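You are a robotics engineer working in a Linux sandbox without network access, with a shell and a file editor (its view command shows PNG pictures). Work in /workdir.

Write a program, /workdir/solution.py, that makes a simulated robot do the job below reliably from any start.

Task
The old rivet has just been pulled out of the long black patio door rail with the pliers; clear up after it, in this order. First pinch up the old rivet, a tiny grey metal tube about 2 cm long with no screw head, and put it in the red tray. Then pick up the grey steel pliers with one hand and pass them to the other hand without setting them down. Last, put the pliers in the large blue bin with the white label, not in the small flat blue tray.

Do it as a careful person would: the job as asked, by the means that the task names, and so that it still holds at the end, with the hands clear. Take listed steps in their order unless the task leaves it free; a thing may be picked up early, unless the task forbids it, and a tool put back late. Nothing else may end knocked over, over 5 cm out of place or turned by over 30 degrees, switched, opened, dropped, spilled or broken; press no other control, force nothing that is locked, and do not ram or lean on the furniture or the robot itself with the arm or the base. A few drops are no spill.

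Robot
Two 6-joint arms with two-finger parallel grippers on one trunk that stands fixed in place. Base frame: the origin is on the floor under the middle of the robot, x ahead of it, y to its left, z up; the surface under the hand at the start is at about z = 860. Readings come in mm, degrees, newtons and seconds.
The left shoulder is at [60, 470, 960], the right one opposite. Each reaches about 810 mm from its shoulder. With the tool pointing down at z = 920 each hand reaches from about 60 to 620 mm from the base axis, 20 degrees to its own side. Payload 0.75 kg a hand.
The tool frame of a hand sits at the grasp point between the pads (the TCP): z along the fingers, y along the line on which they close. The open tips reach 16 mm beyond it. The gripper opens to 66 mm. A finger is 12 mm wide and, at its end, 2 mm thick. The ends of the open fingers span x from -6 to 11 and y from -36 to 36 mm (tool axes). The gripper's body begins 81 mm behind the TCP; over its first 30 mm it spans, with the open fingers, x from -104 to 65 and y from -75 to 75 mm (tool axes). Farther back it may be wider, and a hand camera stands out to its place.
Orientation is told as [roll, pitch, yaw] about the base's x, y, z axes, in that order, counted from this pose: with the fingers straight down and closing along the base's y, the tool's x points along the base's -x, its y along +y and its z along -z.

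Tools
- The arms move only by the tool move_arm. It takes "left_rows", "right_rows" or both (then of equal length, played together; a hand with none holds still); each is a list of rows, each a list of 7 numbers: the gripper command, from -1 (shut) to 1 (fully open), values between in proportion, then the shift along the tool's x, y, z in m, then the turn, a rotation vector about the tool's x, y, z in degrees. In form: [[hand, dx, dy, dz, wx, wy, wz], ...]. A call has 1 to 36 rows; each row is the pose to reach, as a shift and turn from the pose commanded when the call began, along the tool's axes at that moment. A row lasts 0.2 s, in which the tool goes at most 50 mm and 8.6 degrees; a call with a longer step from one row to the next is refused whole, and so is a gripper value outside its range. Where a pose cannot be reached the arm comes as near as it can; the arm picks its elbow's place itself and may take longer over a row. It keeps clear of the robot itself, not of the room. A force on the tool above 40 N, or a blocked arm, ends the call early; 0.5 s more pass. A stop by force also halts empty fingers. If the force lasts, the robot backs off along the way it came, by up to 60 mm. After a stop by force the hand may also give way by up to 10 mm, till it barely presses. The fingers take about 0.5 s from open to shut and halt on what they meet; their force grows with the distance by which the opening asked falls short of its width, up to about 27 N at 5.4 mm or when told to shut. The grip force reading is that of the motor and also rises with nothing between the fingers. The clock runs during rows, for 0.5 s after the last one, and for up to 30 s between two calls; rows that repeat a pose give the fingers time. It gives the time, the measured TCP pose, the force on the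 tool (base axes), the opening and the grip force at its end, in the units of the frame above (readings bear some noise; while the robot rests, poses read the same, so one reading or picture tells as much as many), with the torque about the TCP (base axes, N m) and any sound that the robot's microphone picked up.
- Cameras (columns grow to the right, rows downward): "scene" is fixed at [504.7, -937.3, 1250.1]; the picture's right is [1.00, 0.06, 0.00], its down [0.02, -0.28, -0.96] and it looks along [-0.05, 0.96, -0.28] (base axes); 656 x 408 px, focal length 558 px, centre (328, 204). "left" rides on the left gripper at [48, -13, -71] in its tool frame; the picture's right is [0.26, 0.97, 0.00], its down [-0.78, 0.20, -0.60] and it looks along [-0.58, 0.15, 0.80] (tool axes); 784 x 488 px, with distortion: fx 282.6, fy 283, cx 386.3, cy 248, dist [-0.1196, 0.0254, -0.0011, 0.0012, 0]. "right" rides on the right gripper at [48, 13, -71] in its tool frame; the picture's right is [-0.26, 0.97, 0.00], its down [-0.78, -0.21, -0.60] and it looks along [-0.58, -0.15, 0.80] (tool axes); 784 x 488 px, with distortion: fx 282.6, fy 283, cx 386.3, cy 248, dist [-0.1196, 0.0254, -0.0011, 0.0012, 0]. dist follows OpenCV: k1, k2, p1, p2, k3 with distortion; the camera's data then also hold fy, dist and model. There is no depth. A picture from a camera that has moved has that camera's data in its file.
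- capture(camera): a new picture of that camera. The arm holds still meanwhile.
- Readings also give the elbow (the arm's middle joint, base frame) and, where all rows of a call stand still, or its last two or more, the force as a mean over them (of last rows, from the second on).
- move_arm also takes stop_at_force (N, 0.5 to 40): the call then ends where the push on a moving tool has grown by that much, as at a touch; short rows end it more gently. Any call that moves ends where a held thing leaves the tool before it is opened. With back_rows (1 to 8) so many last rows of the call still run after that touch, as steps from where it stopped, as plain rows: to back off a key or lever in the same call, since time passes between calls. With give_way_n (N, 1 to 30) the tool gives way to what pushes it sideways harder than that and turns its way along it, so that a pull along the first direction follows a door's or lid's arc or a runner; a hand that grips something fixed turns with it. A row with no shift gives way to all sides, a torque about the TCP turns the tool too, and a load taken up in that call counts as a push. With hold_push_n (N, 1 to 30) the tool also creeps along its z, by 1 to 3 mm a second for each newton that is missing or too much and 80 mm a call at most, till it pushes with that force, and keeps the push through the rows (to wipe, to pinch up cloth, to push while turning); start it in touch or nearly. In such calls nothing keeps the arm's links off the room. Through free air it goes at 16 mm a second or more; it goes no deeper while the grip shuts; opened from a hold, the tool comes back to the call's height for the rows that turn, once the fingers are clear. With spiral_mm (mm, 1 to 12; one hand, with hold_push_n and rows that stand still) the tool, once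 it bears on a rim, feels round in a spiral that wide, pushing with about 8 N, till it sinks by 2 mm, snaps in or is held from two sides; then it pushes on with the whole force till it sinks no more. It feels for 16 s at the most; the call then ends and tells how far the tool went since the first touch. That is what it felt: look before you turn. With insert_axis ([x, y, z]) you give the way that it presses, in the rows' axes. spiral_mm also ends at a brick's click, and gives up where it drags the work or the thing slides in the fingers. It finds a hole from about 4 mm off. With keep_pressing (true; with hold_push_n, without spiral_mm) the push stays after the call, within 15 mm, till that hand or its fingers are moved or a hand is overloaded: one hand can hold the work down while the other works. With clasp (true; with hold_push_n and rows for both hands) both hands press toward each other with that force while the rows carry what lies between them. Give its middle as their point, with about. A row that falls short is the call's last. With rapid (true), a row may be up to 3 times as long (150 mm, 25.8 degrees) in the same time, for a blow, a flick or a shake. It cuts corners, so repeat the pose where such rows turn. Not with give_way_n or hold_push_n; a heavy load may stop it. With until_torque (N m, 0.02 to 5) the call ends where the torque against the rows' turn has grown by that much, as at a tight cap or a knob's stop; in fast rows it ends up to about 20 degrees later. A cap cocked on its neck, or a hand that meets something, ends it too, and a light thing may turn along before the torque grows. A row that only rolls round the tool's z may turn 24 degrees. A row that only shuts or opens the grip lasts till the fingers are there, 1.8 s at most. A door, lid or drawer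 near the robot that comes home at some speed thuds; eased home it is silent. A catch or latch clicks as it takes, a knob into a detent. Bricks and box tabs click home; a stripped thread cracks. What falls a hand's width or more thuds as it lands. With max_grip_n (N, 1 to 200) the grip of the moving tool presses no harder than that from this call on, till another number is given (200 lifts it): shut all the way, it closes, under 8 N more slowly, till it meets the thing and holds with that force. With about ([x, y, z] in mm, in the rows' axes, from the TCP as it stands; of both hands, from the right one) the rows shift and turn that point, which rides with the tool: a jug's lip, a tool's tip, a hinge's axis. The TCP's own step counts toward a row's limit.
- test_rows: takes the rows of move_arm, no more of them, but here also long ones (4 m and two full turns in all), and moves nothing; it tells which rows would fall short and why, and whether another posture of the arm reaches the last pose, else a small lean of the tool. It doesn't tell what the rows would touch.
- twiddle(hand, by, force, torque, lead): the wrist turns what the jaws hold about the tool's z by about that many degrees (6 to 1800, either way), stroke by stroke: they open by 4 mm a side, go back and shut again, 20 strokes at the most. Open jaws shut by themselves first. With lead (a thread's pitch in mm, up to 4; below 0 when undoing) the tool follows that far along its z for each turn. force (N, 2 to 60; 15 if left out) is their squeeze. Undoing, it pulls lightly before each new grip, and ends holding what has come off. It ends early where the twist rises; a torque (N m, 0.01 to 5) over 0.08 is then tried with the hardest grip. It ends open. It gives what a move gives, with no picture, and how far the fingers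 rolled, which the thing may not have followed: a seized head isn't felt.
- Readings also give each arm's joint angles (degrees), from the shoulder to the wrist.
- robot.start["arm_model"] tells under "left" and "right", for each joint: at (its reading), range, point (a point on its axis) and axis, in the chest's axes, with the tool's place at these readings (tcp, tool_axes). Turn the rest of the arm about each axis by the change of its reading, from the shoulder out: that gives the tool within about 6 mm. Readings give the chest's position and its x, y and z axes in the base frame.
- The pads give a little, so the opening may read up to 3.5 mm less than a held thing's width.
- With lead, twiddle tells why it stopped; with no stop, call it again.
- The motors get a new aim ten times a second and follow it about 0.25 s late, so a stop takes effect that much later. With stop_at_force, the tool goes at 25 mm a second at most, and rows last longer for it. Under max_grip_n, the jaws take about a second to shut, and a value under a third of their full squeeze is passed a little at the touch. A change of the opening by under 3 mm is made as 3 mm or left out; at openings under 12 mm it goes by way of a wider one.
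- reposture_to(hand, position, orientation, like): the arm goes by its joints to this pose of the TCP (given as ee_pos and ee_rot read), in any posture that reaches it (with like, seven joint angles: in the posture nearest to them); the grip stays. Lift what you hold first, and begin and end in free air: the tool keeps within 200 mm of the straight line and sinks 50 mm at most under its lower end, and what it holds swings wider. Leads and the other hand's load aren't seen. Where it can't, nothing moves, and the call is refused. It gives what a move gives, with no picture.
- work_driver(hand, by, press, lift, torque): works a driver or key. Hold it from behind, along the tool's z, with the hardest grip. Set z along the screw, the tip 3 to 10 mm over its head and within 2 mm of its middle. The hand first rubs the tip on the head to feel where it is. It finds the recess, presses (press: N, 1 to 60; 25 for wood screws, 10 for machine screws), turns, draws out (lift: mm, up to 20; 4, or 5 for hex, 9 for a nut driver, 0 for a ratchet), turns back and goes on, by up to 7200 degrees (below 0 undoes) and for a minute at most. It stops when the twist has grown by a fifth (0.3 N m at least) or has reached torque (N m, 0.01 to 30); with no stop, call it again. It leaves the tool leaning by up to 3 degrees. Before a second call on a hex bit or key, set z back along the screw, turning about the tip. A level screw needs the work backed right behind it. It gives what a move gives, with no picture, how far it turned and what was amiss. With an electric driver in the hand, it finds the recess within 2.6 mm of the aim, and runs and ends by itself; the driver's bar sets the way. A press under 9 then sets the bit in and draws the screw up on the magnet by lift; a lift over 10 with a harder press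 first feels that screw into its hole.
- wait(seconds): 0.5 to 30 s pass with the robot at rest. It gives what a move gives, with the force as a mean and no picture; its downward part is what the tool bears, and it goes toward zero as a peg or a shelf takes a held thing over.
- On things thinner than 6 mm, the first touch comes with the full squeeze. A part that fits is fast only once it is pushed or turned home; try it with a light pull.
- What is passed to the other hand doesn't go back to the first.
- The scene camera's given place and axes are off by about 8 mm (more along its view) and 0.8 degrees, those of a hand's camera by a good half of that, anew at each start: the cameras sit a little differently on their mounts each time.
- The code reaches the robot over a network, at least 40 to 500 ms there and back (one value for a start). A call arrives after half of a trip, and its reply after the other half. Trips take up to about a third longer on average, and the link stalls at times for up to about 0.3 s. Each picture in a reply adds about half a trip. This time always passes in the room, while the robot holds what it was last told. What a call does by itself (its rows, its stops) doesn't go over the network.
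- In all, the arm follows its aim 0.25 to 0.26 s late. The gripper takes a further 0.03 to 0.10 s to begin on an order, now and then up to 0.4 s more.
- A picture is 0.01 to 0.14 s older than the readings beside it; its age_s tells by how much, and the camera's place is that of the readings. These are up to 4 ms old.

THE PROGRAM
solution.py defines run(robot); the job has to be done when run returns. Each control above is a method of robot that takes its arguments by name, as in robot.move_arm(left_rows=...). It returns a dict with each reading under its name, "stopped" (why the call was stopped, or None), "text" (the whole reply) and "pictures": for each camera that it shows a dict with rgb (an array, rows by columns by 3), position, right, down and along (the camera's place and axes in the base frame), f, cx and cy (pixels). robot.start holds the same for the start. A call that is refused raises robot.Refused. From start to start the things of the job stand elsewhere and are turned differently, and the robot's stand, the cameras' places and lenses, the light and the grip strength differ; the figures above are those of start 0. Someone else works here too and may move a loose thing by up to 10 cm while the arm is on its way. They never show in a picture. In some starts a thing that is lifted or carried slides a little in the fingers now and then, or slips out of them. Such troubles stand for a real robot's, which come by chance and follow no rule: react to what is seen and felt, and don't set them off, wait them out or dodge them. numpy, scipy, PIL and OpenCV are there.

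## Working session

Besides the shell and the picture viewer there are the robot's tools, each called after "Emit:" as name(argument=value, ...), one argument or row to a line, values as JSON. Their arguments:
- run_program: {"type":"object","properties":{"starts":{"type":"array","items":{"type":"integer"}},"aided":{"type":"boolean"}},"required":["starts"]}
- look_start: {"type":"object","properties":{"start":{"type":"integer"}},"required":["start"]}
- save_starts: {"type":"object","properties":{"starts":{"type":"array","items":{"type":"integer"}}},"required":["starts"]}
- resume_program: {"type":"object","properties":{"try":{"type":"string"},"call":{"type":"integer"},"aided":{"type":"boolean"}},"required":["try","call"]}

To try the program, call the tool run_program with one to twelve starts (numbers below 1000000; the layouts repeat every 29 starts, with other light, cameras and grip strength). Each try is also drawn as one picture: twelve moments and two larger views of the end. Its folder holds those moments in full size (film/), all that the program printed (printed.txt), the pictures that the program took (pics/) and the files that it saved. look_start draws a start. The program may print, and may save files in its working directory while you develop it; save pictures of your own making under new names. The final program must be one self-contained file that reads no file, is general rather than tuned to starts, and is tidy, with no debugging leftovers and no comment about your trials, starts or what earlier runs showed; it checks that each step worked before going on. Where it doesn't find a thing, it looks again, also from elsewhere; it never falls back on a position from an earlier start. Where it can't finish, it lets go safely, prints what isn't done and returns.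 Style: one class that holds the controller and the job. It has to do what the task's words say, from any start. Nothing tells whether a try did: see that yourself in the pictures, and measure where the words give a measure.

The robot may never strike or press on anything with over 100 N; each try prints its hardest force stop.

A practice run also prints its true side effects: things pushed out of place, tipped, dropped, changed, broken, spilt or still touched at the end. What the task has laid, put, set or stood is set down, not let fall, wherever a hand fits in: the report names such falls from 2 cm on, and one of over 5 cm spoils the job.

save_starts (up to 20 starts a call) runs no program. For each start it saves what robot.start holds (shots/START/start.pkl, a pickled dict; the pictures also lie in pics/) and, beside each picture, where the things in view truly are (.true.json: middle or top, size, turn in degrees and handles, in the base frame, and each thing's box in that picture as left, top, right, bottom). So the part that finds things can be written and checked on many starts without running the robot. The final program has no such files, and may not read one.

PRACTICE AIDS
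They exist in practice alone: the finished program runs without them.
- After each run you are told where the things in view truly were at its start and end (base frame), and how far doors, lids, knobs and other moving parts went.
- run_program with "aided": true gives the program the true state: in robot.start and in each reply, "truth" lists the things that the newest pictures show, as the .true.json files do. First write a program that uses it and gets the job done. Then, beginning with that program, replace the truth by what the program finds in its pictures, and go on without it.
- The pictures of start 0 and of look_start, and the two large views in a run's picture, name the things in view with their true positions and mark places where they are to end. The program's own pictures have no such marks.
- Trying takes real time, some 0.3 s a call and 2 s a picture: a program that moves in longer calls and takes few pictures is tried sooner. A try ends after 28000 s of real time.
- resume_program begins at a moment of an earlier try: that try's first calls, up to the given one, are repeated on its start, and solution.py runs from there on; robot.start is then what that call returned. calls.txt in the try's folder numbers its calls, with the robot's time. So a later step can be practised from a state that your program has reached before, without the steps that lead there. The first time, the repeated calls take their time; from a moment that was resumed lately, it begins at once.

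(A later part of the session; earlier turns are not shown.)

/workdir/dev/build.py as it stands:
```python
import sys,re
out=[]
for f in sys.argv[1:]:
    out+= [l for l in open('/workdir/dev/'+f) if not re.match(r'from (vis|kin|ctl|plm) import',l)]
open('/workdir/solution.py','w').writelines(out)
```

View /workdir/src/m.png

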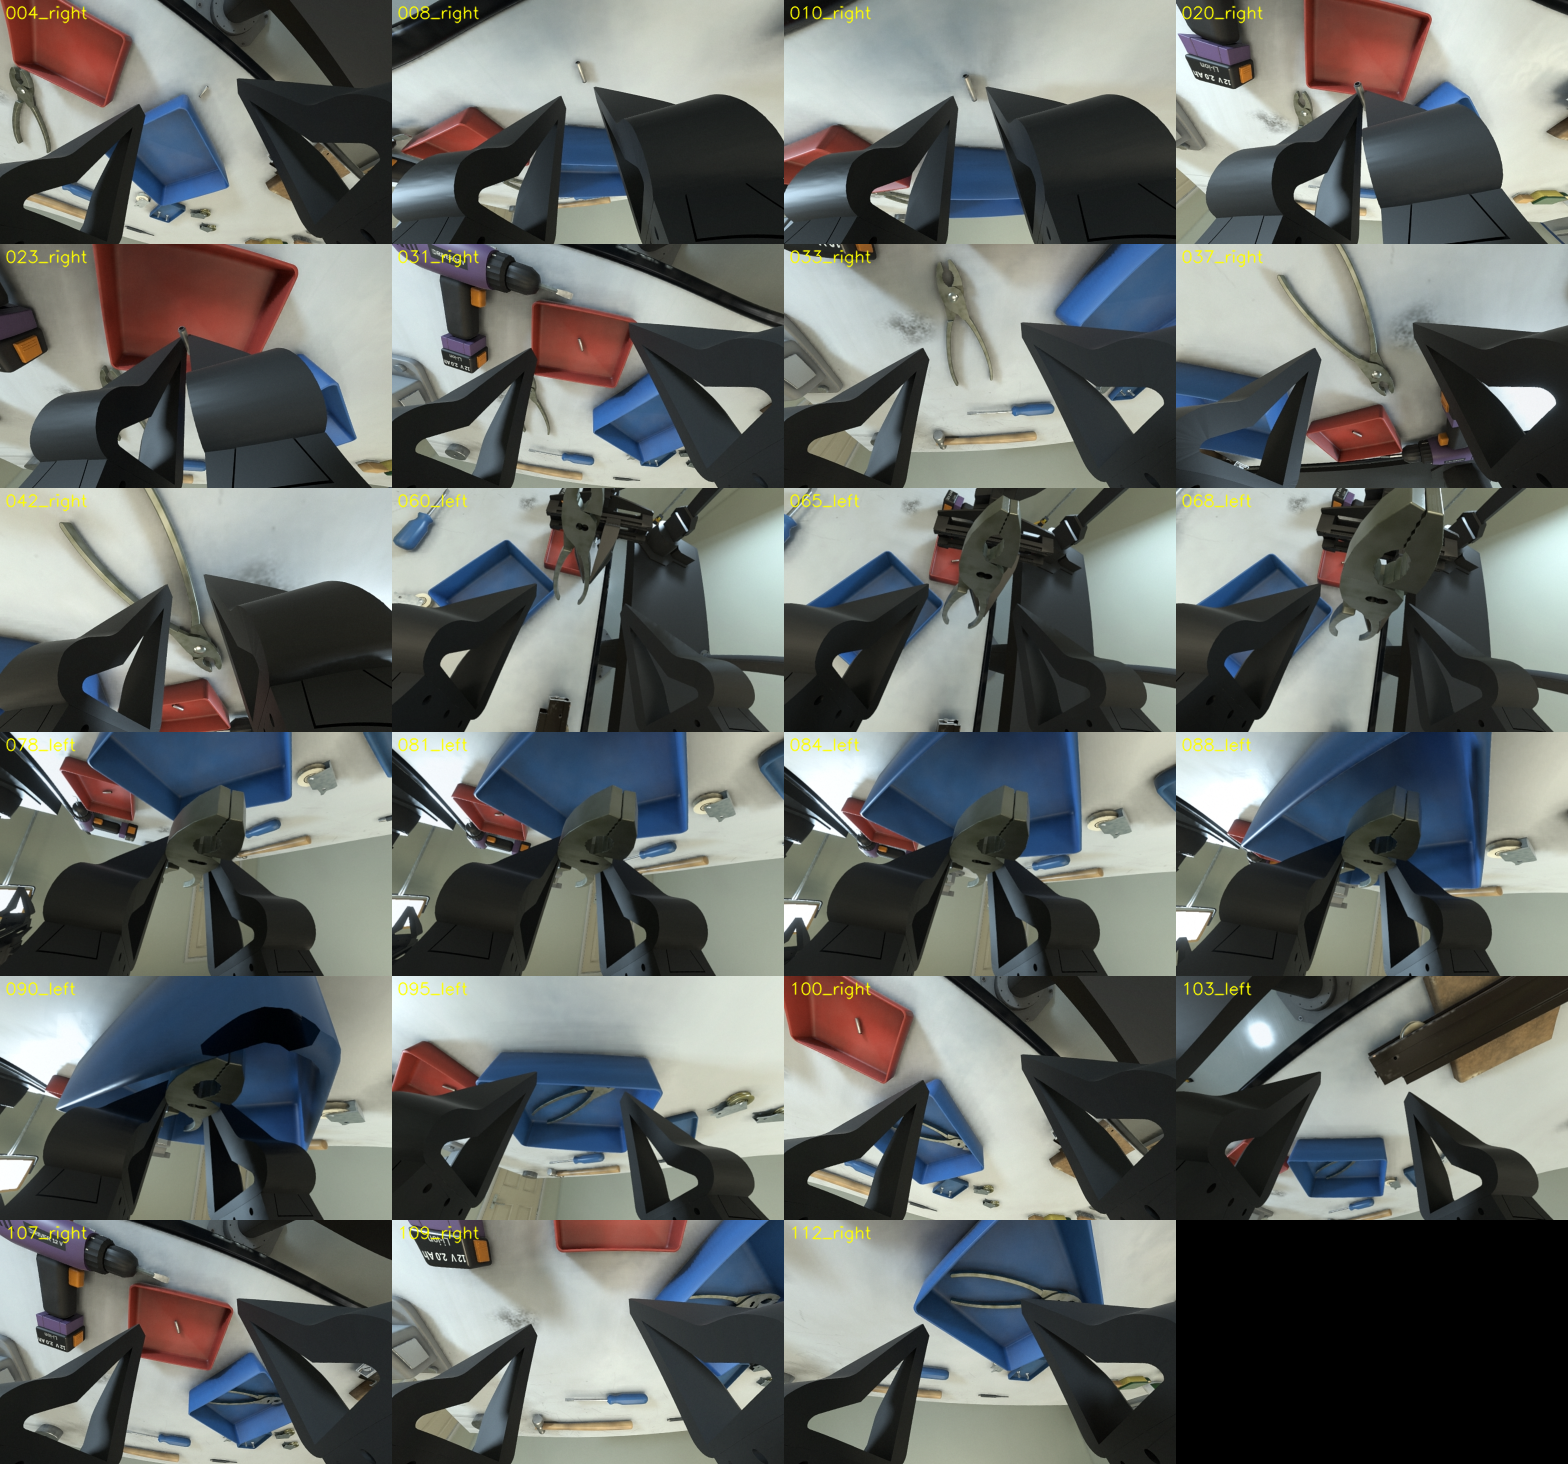

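```bash
cd /workdir/src; ls -la; wc -l *.py; cat geo.py
```

```text
total 3000
drwxr-xr-x 2 agent agent    4096 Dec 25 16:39 .
drwxr-xr-x 8 agent agent    4096 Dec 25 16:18 ..
-rw-r--r-- 1 agent agent     193 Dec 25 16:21 build.py
-rw-r--r-- 1 agent agent   26940 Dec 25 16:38 ctl.py
-rw-r--r-- 1 agent agent    3201 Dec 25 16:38 dbg.py
-rw-r--r-- 1 agent agent     928 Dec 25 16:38 fake.py
-rw-r--r-- 1 agent agent    5503 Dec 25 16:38 geo.py
-rw-r--r-- 1 agent agent    1967 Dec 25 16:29 half.png
-rw-r--r-- 1 agent agent 2965364 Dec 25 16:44 m.png
-rw-r--r-- 1 agent agent    1855 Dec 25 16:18 off.py
-rw-r--r-- 1 agent agent     471 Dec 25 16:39 off2.py
-rw-r--r-- 1 agent agent    3083 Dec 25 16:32 pl_off.py
-rw-r--r-- 1 agent agent    3591 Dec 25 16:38 plan.py
-rw-r--r-- 1 agent agent     850 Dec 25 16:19 rvd.py
-rw-r--r-- 1 agent agent   18348 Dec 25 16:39 see.py
-rw-r--r-- 1 agent agent    1566 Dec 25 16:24 t1.py
    5 build.py
  512 ctl.py
   50 dbg.py
   15 fake.py
  152 geo.py
   28 off.py
    8 off2.py
   40 pl_off.py
   72 plan.py
   15 rvd.py
  341 see.py
   20 t1.py
 1258 total
"""Clear the bench: old rivet into the red tray, pliers from hand to hand and into the blue bin.

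Lengths are in mm and angles in degrees. A pose is a 4 x 4 matrix, in the base frame unless said otherwise.
"""
from itertools import product
from types import SimpleNamespace as Rec

import cv2
import numpy as np
from numpy.linalg import inv, norm
from scipy.ndimage import map_coordinates
from scipy.optimize import least_squares
from scipy.spatial.transform import Rotation

BENCH_Z = 860.0
FULL_OPENING = 66.0
TIP = np.array([2.7, 0.0, 16.4])
JOINTS = [0, 1, 3, 4, 5, 6]
WRIST_REACH = 602.0
UP = np.array([0.0, 0.0, 1.0])


# Geometry

def unit(v):
    v = np.asarray(v, float)
    return v / np.maximum(norm(v, axis=-1, keepdims=True), 1e-9)


def pose(axes=np.eye(3), place=(0, 0, 0)):
    axes, place = np.asarray(axes, float), np.asarray(place, float)
    out = np.zeros(np.broadcast_shapes(axes.shape[:-2], place.shape[:-1]) + (4, 4))
    out[..., :3, :3], out[..., :3, 3], out[..., 3, 3] = axes, place, 1
    return out


def vector(x, y, z):
    return np.stack(np.broadcast_arrays(x, y, z), -1).astype(float)


def shift(x=0, y=0, z=0):
    return pose(place=vector(x, y, z))


def spin(x=0, y=0, z=0):
    return pose(Rotation.from_rotvec(vector(x, y, z), degrees=True).as_matrix())


def nudge(six):
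    return shift(*six[:3]) @ spin(*six[3:6])


def place_of(frame):
    return frame[..., :3, 3]


def turn_of(frame):
    return Rotation.from_matrix(frame[..., :3, :3]).as_rotvec(degrees=True)


def yaw_of(frame):
    return np.degrees(np.arctan2(frame[..., 1, 0], frame[..., 0, 0]))


def carry(frame, points):
    return points @ np.swapaxes(frame[..., :3, :3], -1, -2) + (place_of(frame) if frame.ndim == 2 else place_of(frame)[:, None])


def levelled(frame, z=BENCH_Z):
    return shift(frame[0, 3], frame[1, 3], z) @ spin(z=yaw_of(frame))


def grid(**ranges):
    """All combinations of the given values, one flat array per name."""
    columns = np.array(list(product(*ranges.values())), float).T
    return Rec(**dict(zip(ranges, columns)))


DOWN = spin(y=180)
TIP_TO_TOOL = shift(*-TIP)


def read_pose(reply, hand):
    axes = Rotation.from_euler('xyz', reply[hand + '_ee_rot'], degrees=True).as_matrix()
    return pose(axes, reply[hand + '_ee_pos']) @ DOWN


# Arm kinematics

def chain_of(start, hand):
    model = start['arm_model'][hand]
    chest = pose(np.array(start['chest axes']).T, start['chest position'])
    points = carry(chest, np.array(model['point'])[JOINTS])
    upper, fore = points[2] - points[1], points[4] - points[2]
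    side = np.sign(model['axis'][0][2])
    return Rec(shoulder=points[1], upper=norm(upper), fore=norm(fore),
               hand=norm(carry(chest, np.array(model['tcp'])) - points[4]),
               crook=model['at'][JOINTS[2]] - np.degrees(np.arccos(unit(upper) @ unit(fore))),
               sign=np.array([side, 1, 1, side, 1, side]), limits=np.array(model['range'], float)[JOINTS])


def euler(order, *angles):
    return Rotation.from_euler(order, np.stack(angles, -1), degrees=True).as_matrix()


def forward(chain, joints):
    q = np.moveaxis(joints * chain.sign, -1, 0)
    upper, fore = euler('ZY', q[0], q[1] + chain.crook), euler('ZY', q[0], q[1] + q[2])
    tool = fore @ euler('ZYZ', *q[3:])
    return pose(tool, chain.shoulder + chain.upper * upper[..., 2] + chain.fore * fore[..., 2] + chain.hand * tool[..., 2])


def inverse(chain, tool):
    """Joint angles for tool poses, and the room that is left to the arm's limits (below 0: out of reach)."""
    wrist = place_of(tool) - chain.hand * tool[..., :3, 2] - chain.shoulder
    span, a, b = norm(wrist, axis=-1), chain.upper, chain.fore
    bend = np.arccos(np.clip((span ** 2 - a * a - b * b) / (2 * a * b), -1, 1))
    lean = np.arctan2(norm(wrist[..., :2], axis=-1), wrist[..., 2]) - np.arctan2(b * np.sin(bend), a + b * np.cos(bend))
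    swing = np.arctan2(wrist[..., 1], wrist[..., 0])
    m = np.swapaxes(euler('ZY', np.degrees(swing), np.degrees(lean + bend)), -1, -2) @ tool[..., :3, :3]
    q = np.stack([swing, lean, bend, np.arctan2(m[..., 1, 2], m[..., 0, 2]), np.arccos(np.clip(m[..., 2, 2], -1, 1)),
                  np.arctan2(m[..., 2, 1], -m[..., 2, 0])], -1)
    q = (np.degrees(q) + [0, -chain.crook, chain.crook, 0, 0, 0]) * chain.sign
    slack = np.minimum(q - chain.limits[:, 0], chain.limits[:, 1] - q)[..., [0, 1, 3, 4, 5]].min(-1)
    return q, np.minimum(WRIST_REACH - span, 2 * np.minimum(slack - 3, q[..., 4] - 8))


def within_reach(chain, tool):
    """The same fingertip places, with the tool leant toward the shoulder as far as the arm's length demands."""
    tip = tool[..., :3, :3] @ TIP + place_of(tool)
    back, home = place_of(tool) - chain.hand * tool[..., :3, 2] - tip, chain.shoulder - tip
    a, b = norm(back, axis=-1), norm(home, axis=-1)
    angle = np.arccos(np.clip((unit(back) * unit(home)).sum(-1), -1, 1))
    allowed = np.arccos(np.clip((a * a + b * b - WRIST_REACH ** 2) / (2 * a * b), -1, 1))
    turn = unit(np.cross(back, home)) * np.degrees(np.maximum(angle - allowed, 0))[..., None]
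    return pose(place=tip) @ spin(*turn.T) @ pose(place=-tip) @ tool


def turned(axes, frame):
    """A frame turned where it stands."""
    return pose(axes @ frame[..., :3, :3], place_of(frame))


def apart(a, b):
    """The level distance between two frames."""
    return norm((place_of(a) - place_of(b))[..., :2], axis=-1)


def tilt_of(frame):
    return np.degrees(np.arccos(np.clip(frame[..., 2, 2], -1, 1)))
```

```bash
cd /workdir/src; cat see.py
```

```text
from geo import *
# Shapes. A finger's y counts outward from half the opening.

FINGER_EDGES = [((7.7, 0.1, 16.6), (-2.15, 0.0, 16.4), np.linspace(0.2, 0.8, 5)),
                ((-2.15, 0.0, 16.4), (-26.44, 6.73, -50.0), np.linspace(0.03, 0.9, 20)),
                ((16.91, 22.33, -30.0), (7.72, 2.18, 16.0), np.linspace(0.15, 0.96, 16))]
FINGER_PARTS = [np.array([(7.7, 0, 16.5), (-2.2, 0, 16.5), (7.7, 2.2, 16.5), (-2.2, 2.2, 16.5), (17, 22.5, -30),
                          (-19, 22.5, -30), (18, 5.5, -38), (-26.6, 6.8, -52), (-26.6, 27, -52), (19, 26, -40)]),
                np.array([(x, y, z) for y in (6.5, 28) for x, z in
                          ((18, -37), (23, -42.5), (26, -46.5), (27, -51), (25.5, -55), (20, -66), (-26, -66), (-26.6, -52))])]
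BOXES = {'tray': np.array([150.0, 120.0, 30.0]), 'bin': np.array([170.0, 200.0, 60.0])}
BOX_WALL = 3.0
RIVET_SIZE = np.array([23.0, 5.0])

# One half of the shut pliers, counter-clockwise, with the bolt at the origin and x toward the jaws.
PLIERS_EDGES = [[(40.8, 1.5), (40.8, 4.5)],
                [(38.9, 5), (32.6, 8.8), (26.1, 11.7), (20, 13.3), (13, 14.4), (-5, 14.3)],
                [(-33.2, -5), (-54, -12.4), (-74.1, -16.4), (-94, -19.1), (-114, -20.4), (-133.9, -20), (-152.9, -18.3)],
                [(-157.2, -20.7), (-157.2, -22.3)],
                [(-152.8, -22.3), (-133.9, -25.1), (-114, -25.6), (-94.1, -24.5), (-74.1, -22), (-54.1, -18.4),
                 (-31.9, -12.7), (-20, -12.9), (-8, -13.5)],
                [(16.3, 3.9), (22, 5.9), (27, 4.2)],
                [(30.5, 0.3), (39.6, 0.4)]]
PLIERS_THICKNESS = 7.0
PLIERS_MIDDLE = -58.0
PLIERS_BALANCE = -42.0


def finger_points(points, side, width):
    return (points + [0, width / 2, 0]) * [1, side, 1]


def along_edges(corners, gap):
    """Points spread along a polyline, and its direction at each."""
    points, ways = [], []
    for a, b in zip(corners, corners[1:]):
        a, b = np.array(a, float), np.array(b, float)
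        count = max(int(norm(b - a) / gap), 3)
        points.append(a + (np.arange(count)[:, None] + 0.5) / count * (b - a))
        ways.append(np.tile(unit(b - a), (count, 1)))
    return np.concatenate(points), np.concatenate(ways)


def box_corners(size, radius=7.5):
    angles = np.radians([quarter + part for quarter in (0, 90, 180, 270) for part in (0, 45, 90)])
    signs = np.repeat([(1, 1), (-1, 1), (-1, -1), (1, -1)], 3, 0)
    ring = signs * (size[:2] / 2 - radius) + radius * np.column_stack([np.cos(angles), np.sin(angles)])
    return np.array([(x, y, z) for z in (2.0, size[2]) for x, y in ring])


def box_outline(size, camera):
    """The silhouette of a box seen from a camera pose given in the box's frame."""
    corners = box_corners(size)
    seen = carry(inv(camera), corners)
    hull = cv2.convexHull((seen[:, :2] / np.maximum(seen[:, 2:], 5)).astype(np.float32), returnPoints=False).ravel()
    points, ways = along_edges(corners[np.r_[hull, hull[0]]], 3.0)
    return points, ways, points - [0, 0, size[2] / 2], np.zeros_like(points)


def pliers_outline(hinge, camera):
    """The silhouette of the pliers, and how far each of its points moves as the hinge opens by a degree."""
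    points, ways = (np.concatenate(part) for part in zip(*(along_edges(edge, 2.5) for edge in PLIERS_EDGES)))
    lapped = (points[:, 0] > -31) & (points[:, 0] < 11)
    points, ways = (carry(spin(z=hinge / 2), np.pad(part, ((0, 0), (0, 1)))) for part in (points, ways))
    out, opening = np.cross(ways, UP), np.cross(UP, points) * np.radians(0.5)
    halves = []
    for flip in (np.ones(3), np.array([1, -1, -1])):
        eye = place_of(camera) * flip
        lower = (((eye - points) * out).sum(1) > 0) == (eye[2] > 0)
        height = np.where(lower, np.where(lapped, 0, -0.5), 0.5) * PLIERS_THICKNESS
        halves.append(np.array([points + height[:, None] * UP, ways, out, opening]) * flip)
    return np.concatenate(halves, 1)


def pliers_polygons(hinge):
    half = np.concatenate(PLIERS_EDGES[:5] + [[(11, -12), (11, 0)]] + PLIERS_EDGES[5:])
    half = carry(spin(z=hinge / 2), np.pad(half, ((0, 0), (0, 1))))[:, :2]
    return [half, half * [1, -1]]


def rectangle(size):
    return [np.array([(1, 1), (-1, 1), (-1, -1), (1, -1)]) * np.asarray(size[:2]) / 2]


# Pictures

def lens_of(picture):
    return Rec(focal=np.array([picture['f'], picture.get('fy', picture['f'])]), centre=np.array([picture['cx'], picture['cy']]),
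               dist=np.array(picture.get('dist', np.zeros(5)), float), shape=picture['rgb'].shape[:2])


def camera_of(picture):
    u, _, v = np.linalg.svd(np.column_stack([picture['right'], picture['down'], picture['along']]))
    return pose(u @ v, picture['position'])


def to_pixels(lens, points):
    x, y = (np.clip(points[..., k] / np.maximum(points[..., 2], 1e-3), -4, 4) for k in (0, 1))
    k1, k2, p1, p2, k3 = lens.dist
    r = x * x + y * y
    gain = 1 + r * (k1 + r * (k2 + r * k3))
    bent = np.stack([x * gain + 2 * p1 * x * y + p2 * (r + 2 * x * x), y * gain + p1 * (r + 2 * y * y) + 2 * p2 * x * y], -1)
    return bent * lens.focal + lens.centre


def sample(image, pixels):
    return map_coordinates(image, [pixels[..., 1], pixels[..., 0]], order=1, mode='nearest')


def project(view, points):
    """The pixels of points, and whether the picture shows them clear of the fingers."""
    seen = carry(inv(view.camera), points)
    pixels = to_pixels(view.lens, seen)
    inside = ((pixels > 3) & (pixels < np.array(view.lens.shape[::-1]) - 4)).all(-1)
    ahead = seen[..., 2] > np.maximum(15, 0.4 * norm(seen[..., :2], axis=-1))
    return pixels, inside & ahead & (sample(view.hidden, pixels) < 0.5)


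def finger_mask(lens, mount, width):
    mask = np.zeros(lens.shape, np.uint8)
    for side, part in product((-1, 1), FINGER_PARTS):
        seen = carry(inv(mount), finger_points(part, side, width))
        seen = seen[seen[:, 2] > 2]
        hull = cv2.convexHull((seen[:, :2] / seen[:, 2:]).astype(np.float32))[:, 0]
        border = np.concatenate([np.linspace(a, b, 60) for a, b in zip(hull, np.roll(hull, -1, 0))])
        pixels = to_pixels(lens, np.pad(border, ((0, 0), (0, 1)), constant_values=1))
        cv2.fillPoly(mask, [np.round(np.clip(pixels, -3000, 3000)).astype(np.int32)], 1)
    return cv2.dilate(mask, cv2.getStructuringElement(cv2.MORPH_ELLIPSE, (9, 9))).astype(np.float32)


def make_view(picture, tool, mount, width):
    """A picture with its maps: how red, blue and olive each pixel is, and its log brightness."""
    lens = lens_of(picture)
    rgb = cv2.GaussianBlur(picture['rgb'].astype(np.float32), (0, 0), 0.9) + 4
    red, green, blue = cv2.split(rgb)
    hidden = finger_mask(lens, mount, width)
    grey = rgb.mean(2)
    olive = np.log(green) - 0.35 * np.log(red) - 0.65 * np.log(blue)
    plain = (hidden < 0.5) & (np.ptp(rgb, axis=2) < 0.25 * grey)
    plain &= grey >= np.percentile(grey[plain], 50) if plain.any() else True
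    level = np.median(olive[plain]) if plain.any() else 0.0
    lit = np.clip((rgb.max(2) - 25) / 20, 0, 1)
    redness = (red - green) / (red + green) - 2 * np.maximum(np.abs(green - blue) / (green + blue) - 0.15, 0)
    blueness = (blue - red) / (blue + red) - 2 * np.maximum((red - green) / (red + green), 0)
    view = Rec(lens=lens, tool=tool, camera=tool @ mount, hidden=hidden, light=np.log(grey),
               tray=np.clip((redness - 0.1) / 0.22, 0, 1) * lit, bin=np.clip((blueness - 0.13) / 0.22, 0, 1) * lit,
               olive=np.clip((olive - level) / 0.09, -0.3, 1.3) * lit)
    odd = (grey < 0.35 * (np.median(grey[plain]) if plain.any() else 128)) | (np.ptp(rgb, axis=2) > 0.4 * grey)
    view.clutter = (odd & (view.tray < 0.3) & (view.bin < 0.3)).astype(np.float32)
    return view


def strongest_edges(image, pixels, normals, reach):
    """Along each normal, the place where the image falls most steeply, and by how much."""
    steps = np.linspace(-reach, reach, 41)
    spots = pixels[:, None] + steps[:, None] * normals[:, None]
    drop = sample(image, spots - normals[:, None]) - sample(image, spots + normals[:, None])
    best = (drop * (1 - 0.4 * (steps / reach) ** 2 * (reach > 3))).argmax(1)
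    rows = np.arange(len(best))
    return spots[rows, best], drop[rows, best] * (best > 0) * (best < len(steps) - 1)


def calibrate_mount(picture, mount, width):
    """The camera's true pose on the gripper, from the edges of the fingers, and the share of them that fit."""
    lens, points, ahead, sides = lens_of(picture), [], [], []
    for side, (a, b, parts) in product((-1, 1), FINGER_EDGES):
        for store, offset in ((points, 0), (ahead, 0.01)):
            store.append(finger_points(a + (parts[:, None] + offset) * np.subtract(b, a), side, width))
        sides += [side] * len(parts)
    points, ahead, sides = np.concatenate(points), np.concatenate(ahead), np.array(sides)

    def outline(camera):
        pixels = to_pixels(lens, carry(inv(camera), points))
        way = unit(to_pixels(lens, carry(inv(camera), ahead)) - pixels)
        return pixels, way[..., ::-1] * [-1, 1] * sides[:, None]

    def mounted(six):
        return shift(*six[:3]) @ mount @ spin(*six[3:])

    dark = -cv2.GaussianBlur(picture['rgb'].mean(2).astype(np.float32), (0, 0), 0.8)
    trial = grid(x=np.arange(-13, 14), y=np.arange(-13, 14), z=np.arange(-16, 17, 2))
    pixels, normals = outline(shift(trial.x, trial.y, trial.z) @ mount)
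    root = np.sqrt(-dark)
    best = np.clip(sample(root, pixels + 3 * normals) - sample(root, pixels - 3 * normals), -2, 3).sum(1).argmax()
    six = np.array([trial.x[best], trial.y[best], trial.z[best], 0, 0, 0])
    for reach in (7, 4, 2):
        edges, drop = strongest_edges(dark, *outline(mounted(six)), reach)

        def misfit(six):
            pixels, normals = outline(mounted(six))
            return np.r_[((edges - pixels) * normals).sum(1) * (drop > 8) / 0.3, six / [4, 4, 5, 0.45, 0.45, 0.45]]

        fit = least_squares(misfit, six, loss='cauchy')
        six = fit.x
    return mounted(six), ((drop > 8) & (np.abs(fit.fun[:-6]) < 2)).reshape(2, -1).mean(1).min()


def flatten(view, image, plane, half, step):
    """An image as it lies on a plane, seen square on, and where the picture shows that plane."""
    ticks = np.arange(-(half // step), half // step + 1) * step
    pixels, seen = project(view, carry(plane, vector(ticks[None], ticks[:, None], 0)))
    return cv2.remap(image, pixels.astype(np.float32), None, cv2.INTER_LINEAR), seen


def match_shape(evidence, step, polygons, band, yaws, radius=np.inf, count=1):
    """The best places for a shape on a map that is 1 where it fits, -1 where not and 0 where unknown."""
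    half = int((max(norm(p, axis=1).max() for p in polygons) + band) / step) + 2
    disc = cv2.getStructuringElement(cv2.MORPH_ELLIPSE, (2 * round(band / step) + 1,) * 2)
    scores = []
    for yaw in yaws:
        inside = np.zeros((2 * half + 1,) * 2, np.uint8)
        for polygon in polygons:
            turned = polygon @ spin(z=yaw)[:2, :2].T / step + half
            cv2.fillPoly(inside, [np.round(turned * 16).astype(np.int32)], 1, shift=4)
        around = cv2.dilate(inside, disc) - inside
        stencil = (inside / inside.sum() - around / around.sum()) / 2
        scores.append(cv2.filter2D(evidence.astype(np.float32), -1, stencil, borderType=cv2.BORDER_CONSTANT))
    ticks = (np.arange(len(evidence)) - len(evidence) // 2) * step
    x, y = np.meshgrid(ticks, ticks)
    best, turn = np.where(np.hypot(x, y) <= radius, np.max(scores, 0), -1), np.argmax(scores, 0)
    found = []
    for _ in range(count):
        at = np.unravel_index(best.argmax(), best.shape)
        found.append((float(best[at]), shift(x[at], y[at]) @ spin(z=yaws[turn[at]])))
        best[np.hypot(x - x[at], y - y[at]) < half * step] = -1
    return found


def fit_outline(view, image, outline, frame, hinge, doubt, reaches):
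    """Move a model until its silhouette lies on the edges of an image.

    doubt tells how far the frame may be off in height and in tilt about the point under the hand.
    """
    pivot = shift(*carry(inv(frame), place_of(view.tool))[:2])
    spread = np.array([40, 40, doubt[0], doubt[1], doubt[1], 8, 6])
    change = np.zeros(7)

    def moved(change):
        return frame @ pivot @ nudge(change) @ inv(pivot)

    for reach in reaches:
        now, opened = moved(change), change[6]
        points, ways, out, opening = outline(hinge + opened, inv(now) @ view.camera)
        pixels, shown = project(view, carry(now, points))
        normals = unit(project(view, carry(now, points + 0.1 * ways))[0] - pixels)[:, ::-1] * [1, -1]
        normals *= np.sign(((project(view, carry(now, points + 0.1 * unit(out)))[0] - pixels) * normals).sum(1))[:, None]
        edges, drop = strongest_edges(image, pixels, normals, reach)
        good = shown & (drop > 0.12) & (sample(view.hidden, edges + 2 * normals) < 0.5)

        def misfit(change):
            seen = carry(inv(view.camera) @ moved(change), points + (change[6] - opened) * opening)
            return ((edges - to_pixels(view.lens, seen)) * normals).sum(1)

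        for _ in range(4):
            gaps = misfit(change)
            slopes = np.column_stack([(misfit(change + step) - gaps) / 0.01 for step in 0.01 * np.eye(7)])
            weights = good / (1 + (3 * gaps / reach) ** 2) / max(reach, 2) ** 2
            change -= np.linalg.solve(slopes.T @ (weights[:, None] * slopes) + np.diag(spread ** -2.0),
                                      slopes.T @ (weights * gaps) + change / spread ** 2)
    close = good & (np.abs(misfit(change)) < 1.5)
    return Rec(pose=moved(change), hinge=hinge + change[6], shown=shown.mean(), fit=close.sum() / max(shown.sum(), 1))


def find_box(view, kind, plane, radius, doubt=(4, 2.5)):
    """The tray or the bin within a radius of a plane's origin, or None."""
    size, step, image = BOXES[kind], 4.0, getattr(view, kind)
    (low, low_seen), (high, high_seen) = (flatten(view, image, plane @ shift(z=z), radius + 150, step) for z in (4, size[2]))
    evidence = np.where(low_seen & (low < 0.5) | high_seen & (high < 0.5), -1, 1.0 * high_seen)
    score, spot = match_shape(evidence, step, rectangle(size), 20, np.arange(0, 180, 5), radius)[0]
    if score < 0.25:
        return None
    box = fit_outline(view, image, lambda _, camera: box_outline(size, camera), plane @ spot, 0, doubt, (24, 14, 8, 4, 2))
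    box.score = score
    return box if box.fit > 0.75 and box.shown > 0.3 else None


def find_pliers(view, frame, radius, turn=180, hinges=(9,), lifts=(0,), doubt=(4, 2.5)):
    """The pliers within a radius and a turn of a frame where they are expected, or None."""
    trials, step, yaws = [], 2.0, np.arange(-turn, turn + 1, 5)
    for lift in lifts:
        plane = frame @ shift(PLIERS_MIDDLE, 0, lift)
        olive, seen = flatten(view, view.olive, plane, radius + 120, step)
        for hinge in hinges:
            polygons = [polygon - [PLIERS_MIDDLE, 0] for polygon in pliers_polygons(hinge)]
            score, spot = match_shape((2 * np.clip(olive, 0, 1) - 1) * seen, step, polygons, 8, yaws, radius)[0]
            trials.append((score, hinge, plane @ spot @ shift(-PLIERS_MIDDLE)))
    fits = []
    for score, hinge, guess in sorted(trials, key=lambda trial: -trial[0])[:3]:
        if score > 0.12:
            scale = 150 / max(norm(place_of(guess) - place_of(view.camera)), 100)
            fit = fit_outline(view, view.olive, pliers_outline, guess, hinge, doubt, (max(10 * scale, 4), max(6 * scale, 3), 3, 2, 2))
            fit.score = score
            fits += [fit] if fit.fit > 0.55 and fit.shown > 0.35 else []
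    return max(fits, key=lambda fit: fit.fit * fit.shown, default=None)


def find_rivets(view, plane, radius):
    """Small bars that stand out from an even ground near a plane's origin, the likeliest first."""
    plane = plane @ shift(z=RIVET_SIZE[1] / 2)
    light, seen = flatten(view, view.light, plane, radius + 25, 1.0)
    busy = cv2.morphologyEx(light, cv2.MORPH_GRADIENT, cv2.getStructuringElement(cv2.MORPH_ELLIPSE, (5, 5)))
    evidence = (2 * np.clip((busy - 0.05) / 0.15, 0, 1) - 1) * cv2.erode(seen.astype(np.uint8), np.ones((5, 5)))
    rivets = []
    for score, spot in match_shape(evidence, 1.0, rectangle(RIVET_SIZE + 2.5), 6, np.arange(0, 180, 10), radius, 12):
        rivet = measure_rivet(view, plane @ spot) if score > 0.35 else None
        if rivet:
            rivet.score = score
            rivets.append(rivet)
    return sorted(rivets, key=lambda rivet: rivet.crowd + abs(rivet.length - RIVET_SIZE[0]) / 30 - rivet.score / 2)


def measure_rivet(view, frame):
    """Centre and turn a frame on the sharp edges of a small bar; None unless it is grey, stands alone and has the rivet's size."""
    step, half = 0.33, 22
    for _ in range(3):
        light, seen = flatten(view, view.light, frame, half, step)
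        y, x = (np.indices(light.shape) - len(light) // 2) * step
        slope = np.hypot(*np.gradient(cv2.GaussianBlur(light, (0, 0), 1))) * seen
        window = seen & (np.abs(x) < 16) & (np.abs(y) < 6.5)
        if window.sum() < 2000:
            return None
        slope /= np.percentile(slope[window], 95) + 1e-6
        weight = np.clip(slope - 0.35, 0, 0.3) * window
        points = np.column_stack([x[weight > 0], y[weight > 0]])
        if len(points) < 20:
            return None
        moments = np.cov(points.T, aweights=weight[weight > 0])
        turn = spin(z=np.degrees(np.arctan2(2 * moments[0, 1], moments[0, 0] - moments[1, 1])) / 2)
        low, high = np.percentile(points @ turn[:2, :2], (1, 99), axis=0)
        frame = frame @ turn @ shift(*(low + high) / 2)
    blur = 3 * norm(place_of(frame) - place_of(view.camera)) / view.lens.focal[0]
    length, width = high - low - blur
    ends = max((slope[(side * x > 14 + blur) & (np.abs(y) < 5)] > 0.4).mean() for side in (-1, 1))
    sides = sorted((slope[(side * y > 6 + blur) & (np.abs(y) < 14) & (np.abs(x) < 18)] > 0.4).mean() for side in (-1, 1))
    middle = project(view, carry(frame, vector(np.linspace(-8, 8, 9), 0, 0)))[0]
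    colour = max(sample(view.tray, middle).mean(), sample(view.bin, middle).mean())
    if 18 < length < 28 and 2.5 < width < 8.5 and ends < 0.08 and sides[0] < 0.03 and colour < 0.75:
        return Rec(pose=frame, length=length, width=width, crowd=ends + sides[1])
    return None
```

```bash
cd /workdir/src; cat plan.py; cat dbg.py; cat build.py; cat off.py
```

```text
from see import *
# Planning

WORK_AREA = shift(550, -50, BENCH_Z)
MAP_HALF, MAP_STEP = 500, 5.0
SURVEY_SPOTS = [(400, -40), (400, 110), (420, -220), (600, -280), (620, -80), (600, 110), (760, -200)]
TRAVEL_HEIGHT = 110.0
RIVET_OPENING = 22.0
RIVET_WIDTHS, HANDLE_WIDTHS, BODY_WIDTHS = (1.5, 7.5), (3.0, 12.0), (21.0, 44.0)
# Kinds of grasp: places along the pliers with the best first, sides (0: across both halves), largest roll, opening.
PLIERS_GRASPS = {'handle': ((-76, -84, -92, -100), (-1, 1), 32, 24.0), 'balance': ((-36,), (0,), 8, 58.0),
                 'head': ((-10, 10), (0,), 8, 54.0), 'handle end': ((-115, -135), (-1, 1), 32, 24.0)}
TAKE_AT, TAKE_DEPTH = -36.0, 8.0
FLIP = spin(x=180)


def hand_points(width):
    """Points along the edges of the fingers, the gripper's body and its cameras, in the tool's frame."""
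    lines = [[(x0, y0, 16.5), (x1, y1, -30), (x2, y2, -52), (x2, y2, -81)] for x0, y0, x1, y1, x2, y2 in
             ((7.7, 2.2, 17, 22.5, 27, 28), (-2.2, 2.2, -19, 22.5, -27, 28), (7.7, 0, 17, 5, 27, 7), (-2.2, 0, -19, 5, -27, 7))]
    finger = np.concatenate([np.vstack([line[0], along_edges(line, 12)[0]]) for line in lines])
    blocks = [((-30, 30), (-75, 75), -81), ((-30, 30), (-75, 75), -130), ((35, 63), (-28, 28), -74), ((-104, 65), (-32, 32), -92),
              ((-104, 65), (-32, 32), -130)]
    body = [along_edges([(x[i], y[j], z) for i, j in ((0, 0), (0, 1), (1, 1), (1, 0), (0, 0))], 16)[0] for x, y, z in blocks]
    body += [[(x[i], y[j], z) for i, j in product((0, 1), repeat=2)] for x, y, z in blocks]
    return np.concatenate([finger_points(finger, -1, width), finger_points(finger, 1, width), *body])


def pliers_points(hinge=0):
    flat = np.concatenate(pliers_polygons(hinge))
    return np.pad(flat, ((0, 0), (0, 1)), constant_values=-PLIERS_THICKNESS / 2)


def box_gap(box, size, points, within=False):
    """How far points stay from a box's walls and rim, from outside or from within."""
    local = carry(inv(box), points)
    over = np.abs(local[..., :2]) - size[:2] / 2 + 7.5
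    side = norm(np.maximum(over, 0), axis=-1) + np.minimum(over.max(-1), 0) - 7.5
    side, above = -side - BOX_WALL if within else side, local[..., 2] - size[2]
    return np.where((side > 0) & (above > 0), np.hypot(side, above), np.maximum(side, above))


def lack(value, wanted, scale):
    return (np.maximum(wanted - value, 0) / scale) ** 2


def leaning(yaw, pitch, roll):
    """A tool whose fingertips stand at the origin; at a yaw of 0 its camera is on the side of -x."""
    return spin(z=yaw) @ spin(y=pitch) @ spin(x=roll) @ DOWN @ TIP_TO_TOOL


def fingertips(width):
    return np.array([(x, side * (width / 2 + 2.2), TIP[2]) for x in (-2.2, 7.7) for side in (-1, 1)])


def on_ground(tools, width):
    """Tools raised so that the lowest corner of their fingertips is at z = 0."""
    return shift(z=-carry(tools, fingertips(width))[..., 2].min(-1)) @ tools


def grip_line(x, side, hinge):
    """The frame of a handle's middle line at x (side 0: of the line between the halves), in the frame of the pliers."""
    marks, offsets = [-134, -114, -94, -74, -54], [22.5, 23.0, 21.8, 19.2, 15.4]
    slope = (np.interp(x + 4, marks, offsets) - np.interp(x - 4, marks, offsets)) / 8
    return spin(z=-side * hinge / 2) @ shift(x, side * np.interp(x, marks, offsets)) @ spin(z=side * np.degrees(slope))


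def diagonals():
    """The four ways in which the pliers fit on the bin's floor, in the bin's frame."""
    return spin(z=np.array([53.0, 127.0, 233.0, 307.0])) @ shift(-PLIERS_MIDDLE + 8, 0, BOX_WALL + PLIERS_THICKNESS / 2)




import pickle,time,traceback
np.set_printoptions(precision=1,suppress=True,linewidth=220)
LOG=open('log.txt','w'); VIEWS=[]; CALL=[0]
def log(*a): print(f'[{CALL[0]}]',*[f'{x:.2f}' if isinstance(x,float) else x for x in a],file=LOG,flush=True)
class Spy:
    def __init__(s,r): s.r=r; s.start=r.start; s.Refused=r.Refused; s.truth=None; s.keep(r.start)
    def keep(s,rep):
        if rep.get('truth'): s.truth={**(s.truth or {}),**{t['name']:t for t in rep['truth']}}
    def __getattr__(s,n):
        def f(**k):
            rep=getattr(s.r,n)(**k); CALL[0]+=1; s.keep(rep)
            if n!='capture':
                h='left' if 'left_rows' in k or k.get('hand')=='left' else 'right'
                log('   ',n[:4],h[0],'t',rep.get('time_s'),rep.get(h+'_ee_pos'),rep.get(h+'_ee_rot'),'F',rep.get(h+'_contact_force'),'w',rep.get(h+'_grip_width'),rep.get(h+'_grip_force'),rep.get('stopped') or '',[l for l in rep.get('text','').split('\n') if any(w in l for w in('reach','ound','thud','clear','short','leaves','left the'))] or '')
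            return rep
        return f
_vo=Job.view_of
def view_of(self,hand,picture):
    v=_vo(self,hand,picture); VIEWS.append(dict(call=CALL[0],hand=hand.name,picture={k:x for k,x in picture.items() if k!='rgb'},camera=v.camera,tool=v.tool,mount=hand.mount,tilt=hand.tilt,width=self.width(hand),truth=self.robot.truth)); pickle.dump(VIEWS,open('views.pkl','wb')); return v
Job.view_of=view_of
_fo=Job.follow
def follow(self,hand,path,*a,**k):
    r=_fo(self,hand,path,*a,**k); log('      miss',carry(read_pose(self.state,hand.name),TIP)-carry(forward(hand.chain,path[-1]),TIP),'q',np.round(path[-1]).astype(int)); return r
Job.follow=follow
def brief(r):
    if r is None: return 'None'
    if isinstance(r,list): return '['+', '.join(map(brief,r))+']'
    if isinstance(r,np.ndarray) and r.shape==(4,4): return f'<{place_of(r)} {Rotation.from_matrix(r[:3,:3]).as_euler("xyz",degrees=True)}>'
    if isinstance(r,Rec): return r.name if hasattr(r,'chain') else 'view' if hasattr(r,'lens') else '{'+' '.join(f'{k}={brief(v)}' for k,v in vars(r).items())+'}'
    if isinstance(r,float): return f'{r:.2f}'
    if isinstance(r,np.ndarray) and r.size>12: return 'array'
    return str(r)
def traced(name):
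    f=globals()[name]
    def g(*a,**k):
        r=f(*a,**k); log('  ',name,*[x for x in a if isinstance(x,str)],brief(r)); return r
    globals()[name]=g
for n in('find_box','find_pliers','find_rivets'): traced(n)
def tracem(name):
    f=getattr(Job,name)
    def g(self,*a,**k):
        if name[:5] not in('rivet','plier','stowi','meeti','level'): log('>>',name,*[brief(x) for x in a])
        r=f(self,*a,**k); log('<<',name,*([brief(x) for x in r] if isinstance(r,tuple) else [brief(r)]),*([turn_of(pose(a[0].tilt))] if name=='level' else [])); return r
    setattr(Job,name,g)
for n in('rivet_grasp','rivet_drop','pliers_grasp','stowing','meeting','level','pinch_rivet','leave_rivet','locate_rivet','locate_pliers','grasp_pliers','draw_nearer','pass_pliers','stow_pliers','touch'):
    if hasattr(Job,n): tracem(n)
def run(robot):
    j=Job(Spy(robot)); log('mounts',j.left.quality,place_of(j.left.mount),j.right.quality,place_of(j.right.mount)); j.run()
import sys,re
out=[]
for f in sys.argv[1:]:
    out+= [l for l in open('/workdir/src/'+f) if not re.match(r'from (geo|see|ctl|plan) import',l)]
open('/workdir/solution.py','w').writelines(out)
import sys,time,pickle,json
from see import *
np.set_printoptions(precision=1,suppress=True,linewidth=200)
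def load(s):
    st=pickle.load(open(f'/workdir/shots/{s}/start.pkl','rb')); T={}
    for c in ('scene','left','right'):
        for t in json.load(open(f'/workdir/shots/{s}/pics/000_{c}.true.json'))['things']: T[t['name']]=t
    return st,T
def startview(st,h):
    p=st['pictures'][h]; tool=read_pose(st,h); nom=inv(tool)@camera_of(p); m,q=calibrate_mount(p,nom,st[h+'_grip_width'])
    return make_view(p,tool@m,finger_mask(lens_of(p),m,st[h+'_grip_width'])),q,m,nom
def tpl(T):
    t=T['slip-joint pliers']; return shift(*t['centre'][:2],864)@spin(z=t['yaw'])@shift(58,6.5)@spin(z=-5.5)
if __name__=='__main__':
  for s in range(int(sys.argv[1]),int(sys.argv[2])):
    st,T=load(s)
    for h in('right','left'):
        v,q,m,nom=startview(st,h); t0=time.time(); out=f'{s} {h[0]} q{q:.2f}'; C=shift(550,-50,860); cor=None
        for k,n in(('tray','red scrap tray'),('bin','blue roller bin')):
            b=find_box(v,k,C,400); tt=shift(*T[n]['centre'][:2],860)@spin(z=T[n]['yaw'])
            if b is None: out+=f' | {k} none'; continue
            if np.cos(np.radians(yaw_of(b.pose)-yaw_of(tt)))<0: tt=tt@spin(z=180)
            c=tt@inv(b.pose); tool=read_pose(st,h)
            out+=f' | {k} {b.score:.2f} {b.fit:.2f} {b.shown:.2f} {place_of(c@tool)-place_of(tool)}{turn_of(c)}'
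        p=find_pliers(v,shift(600,-150,864),300)
        out+=' | pl '+('none' if p is None else f'{p.score:.2f} {p.fit:.2f} {p.shown:.2f} {place_of(p.pose)-place_of(tpl(T))} {turn_of(inv(tpl(T))@p.pose)[2]:.0f} h{p.hinge:.0f}')
        out+=' | rv '+' '.join(f"{r.score:.2f}:{norm(place_of(r.pose)-T['old hollow rivet']['centre']):.0f}({r.length:.0f}x{r.width:.0f})" for r in find_rivets(v,shift(450,0,860),260))
        print(out,f'{time.time()-t0:.1f}s')
```

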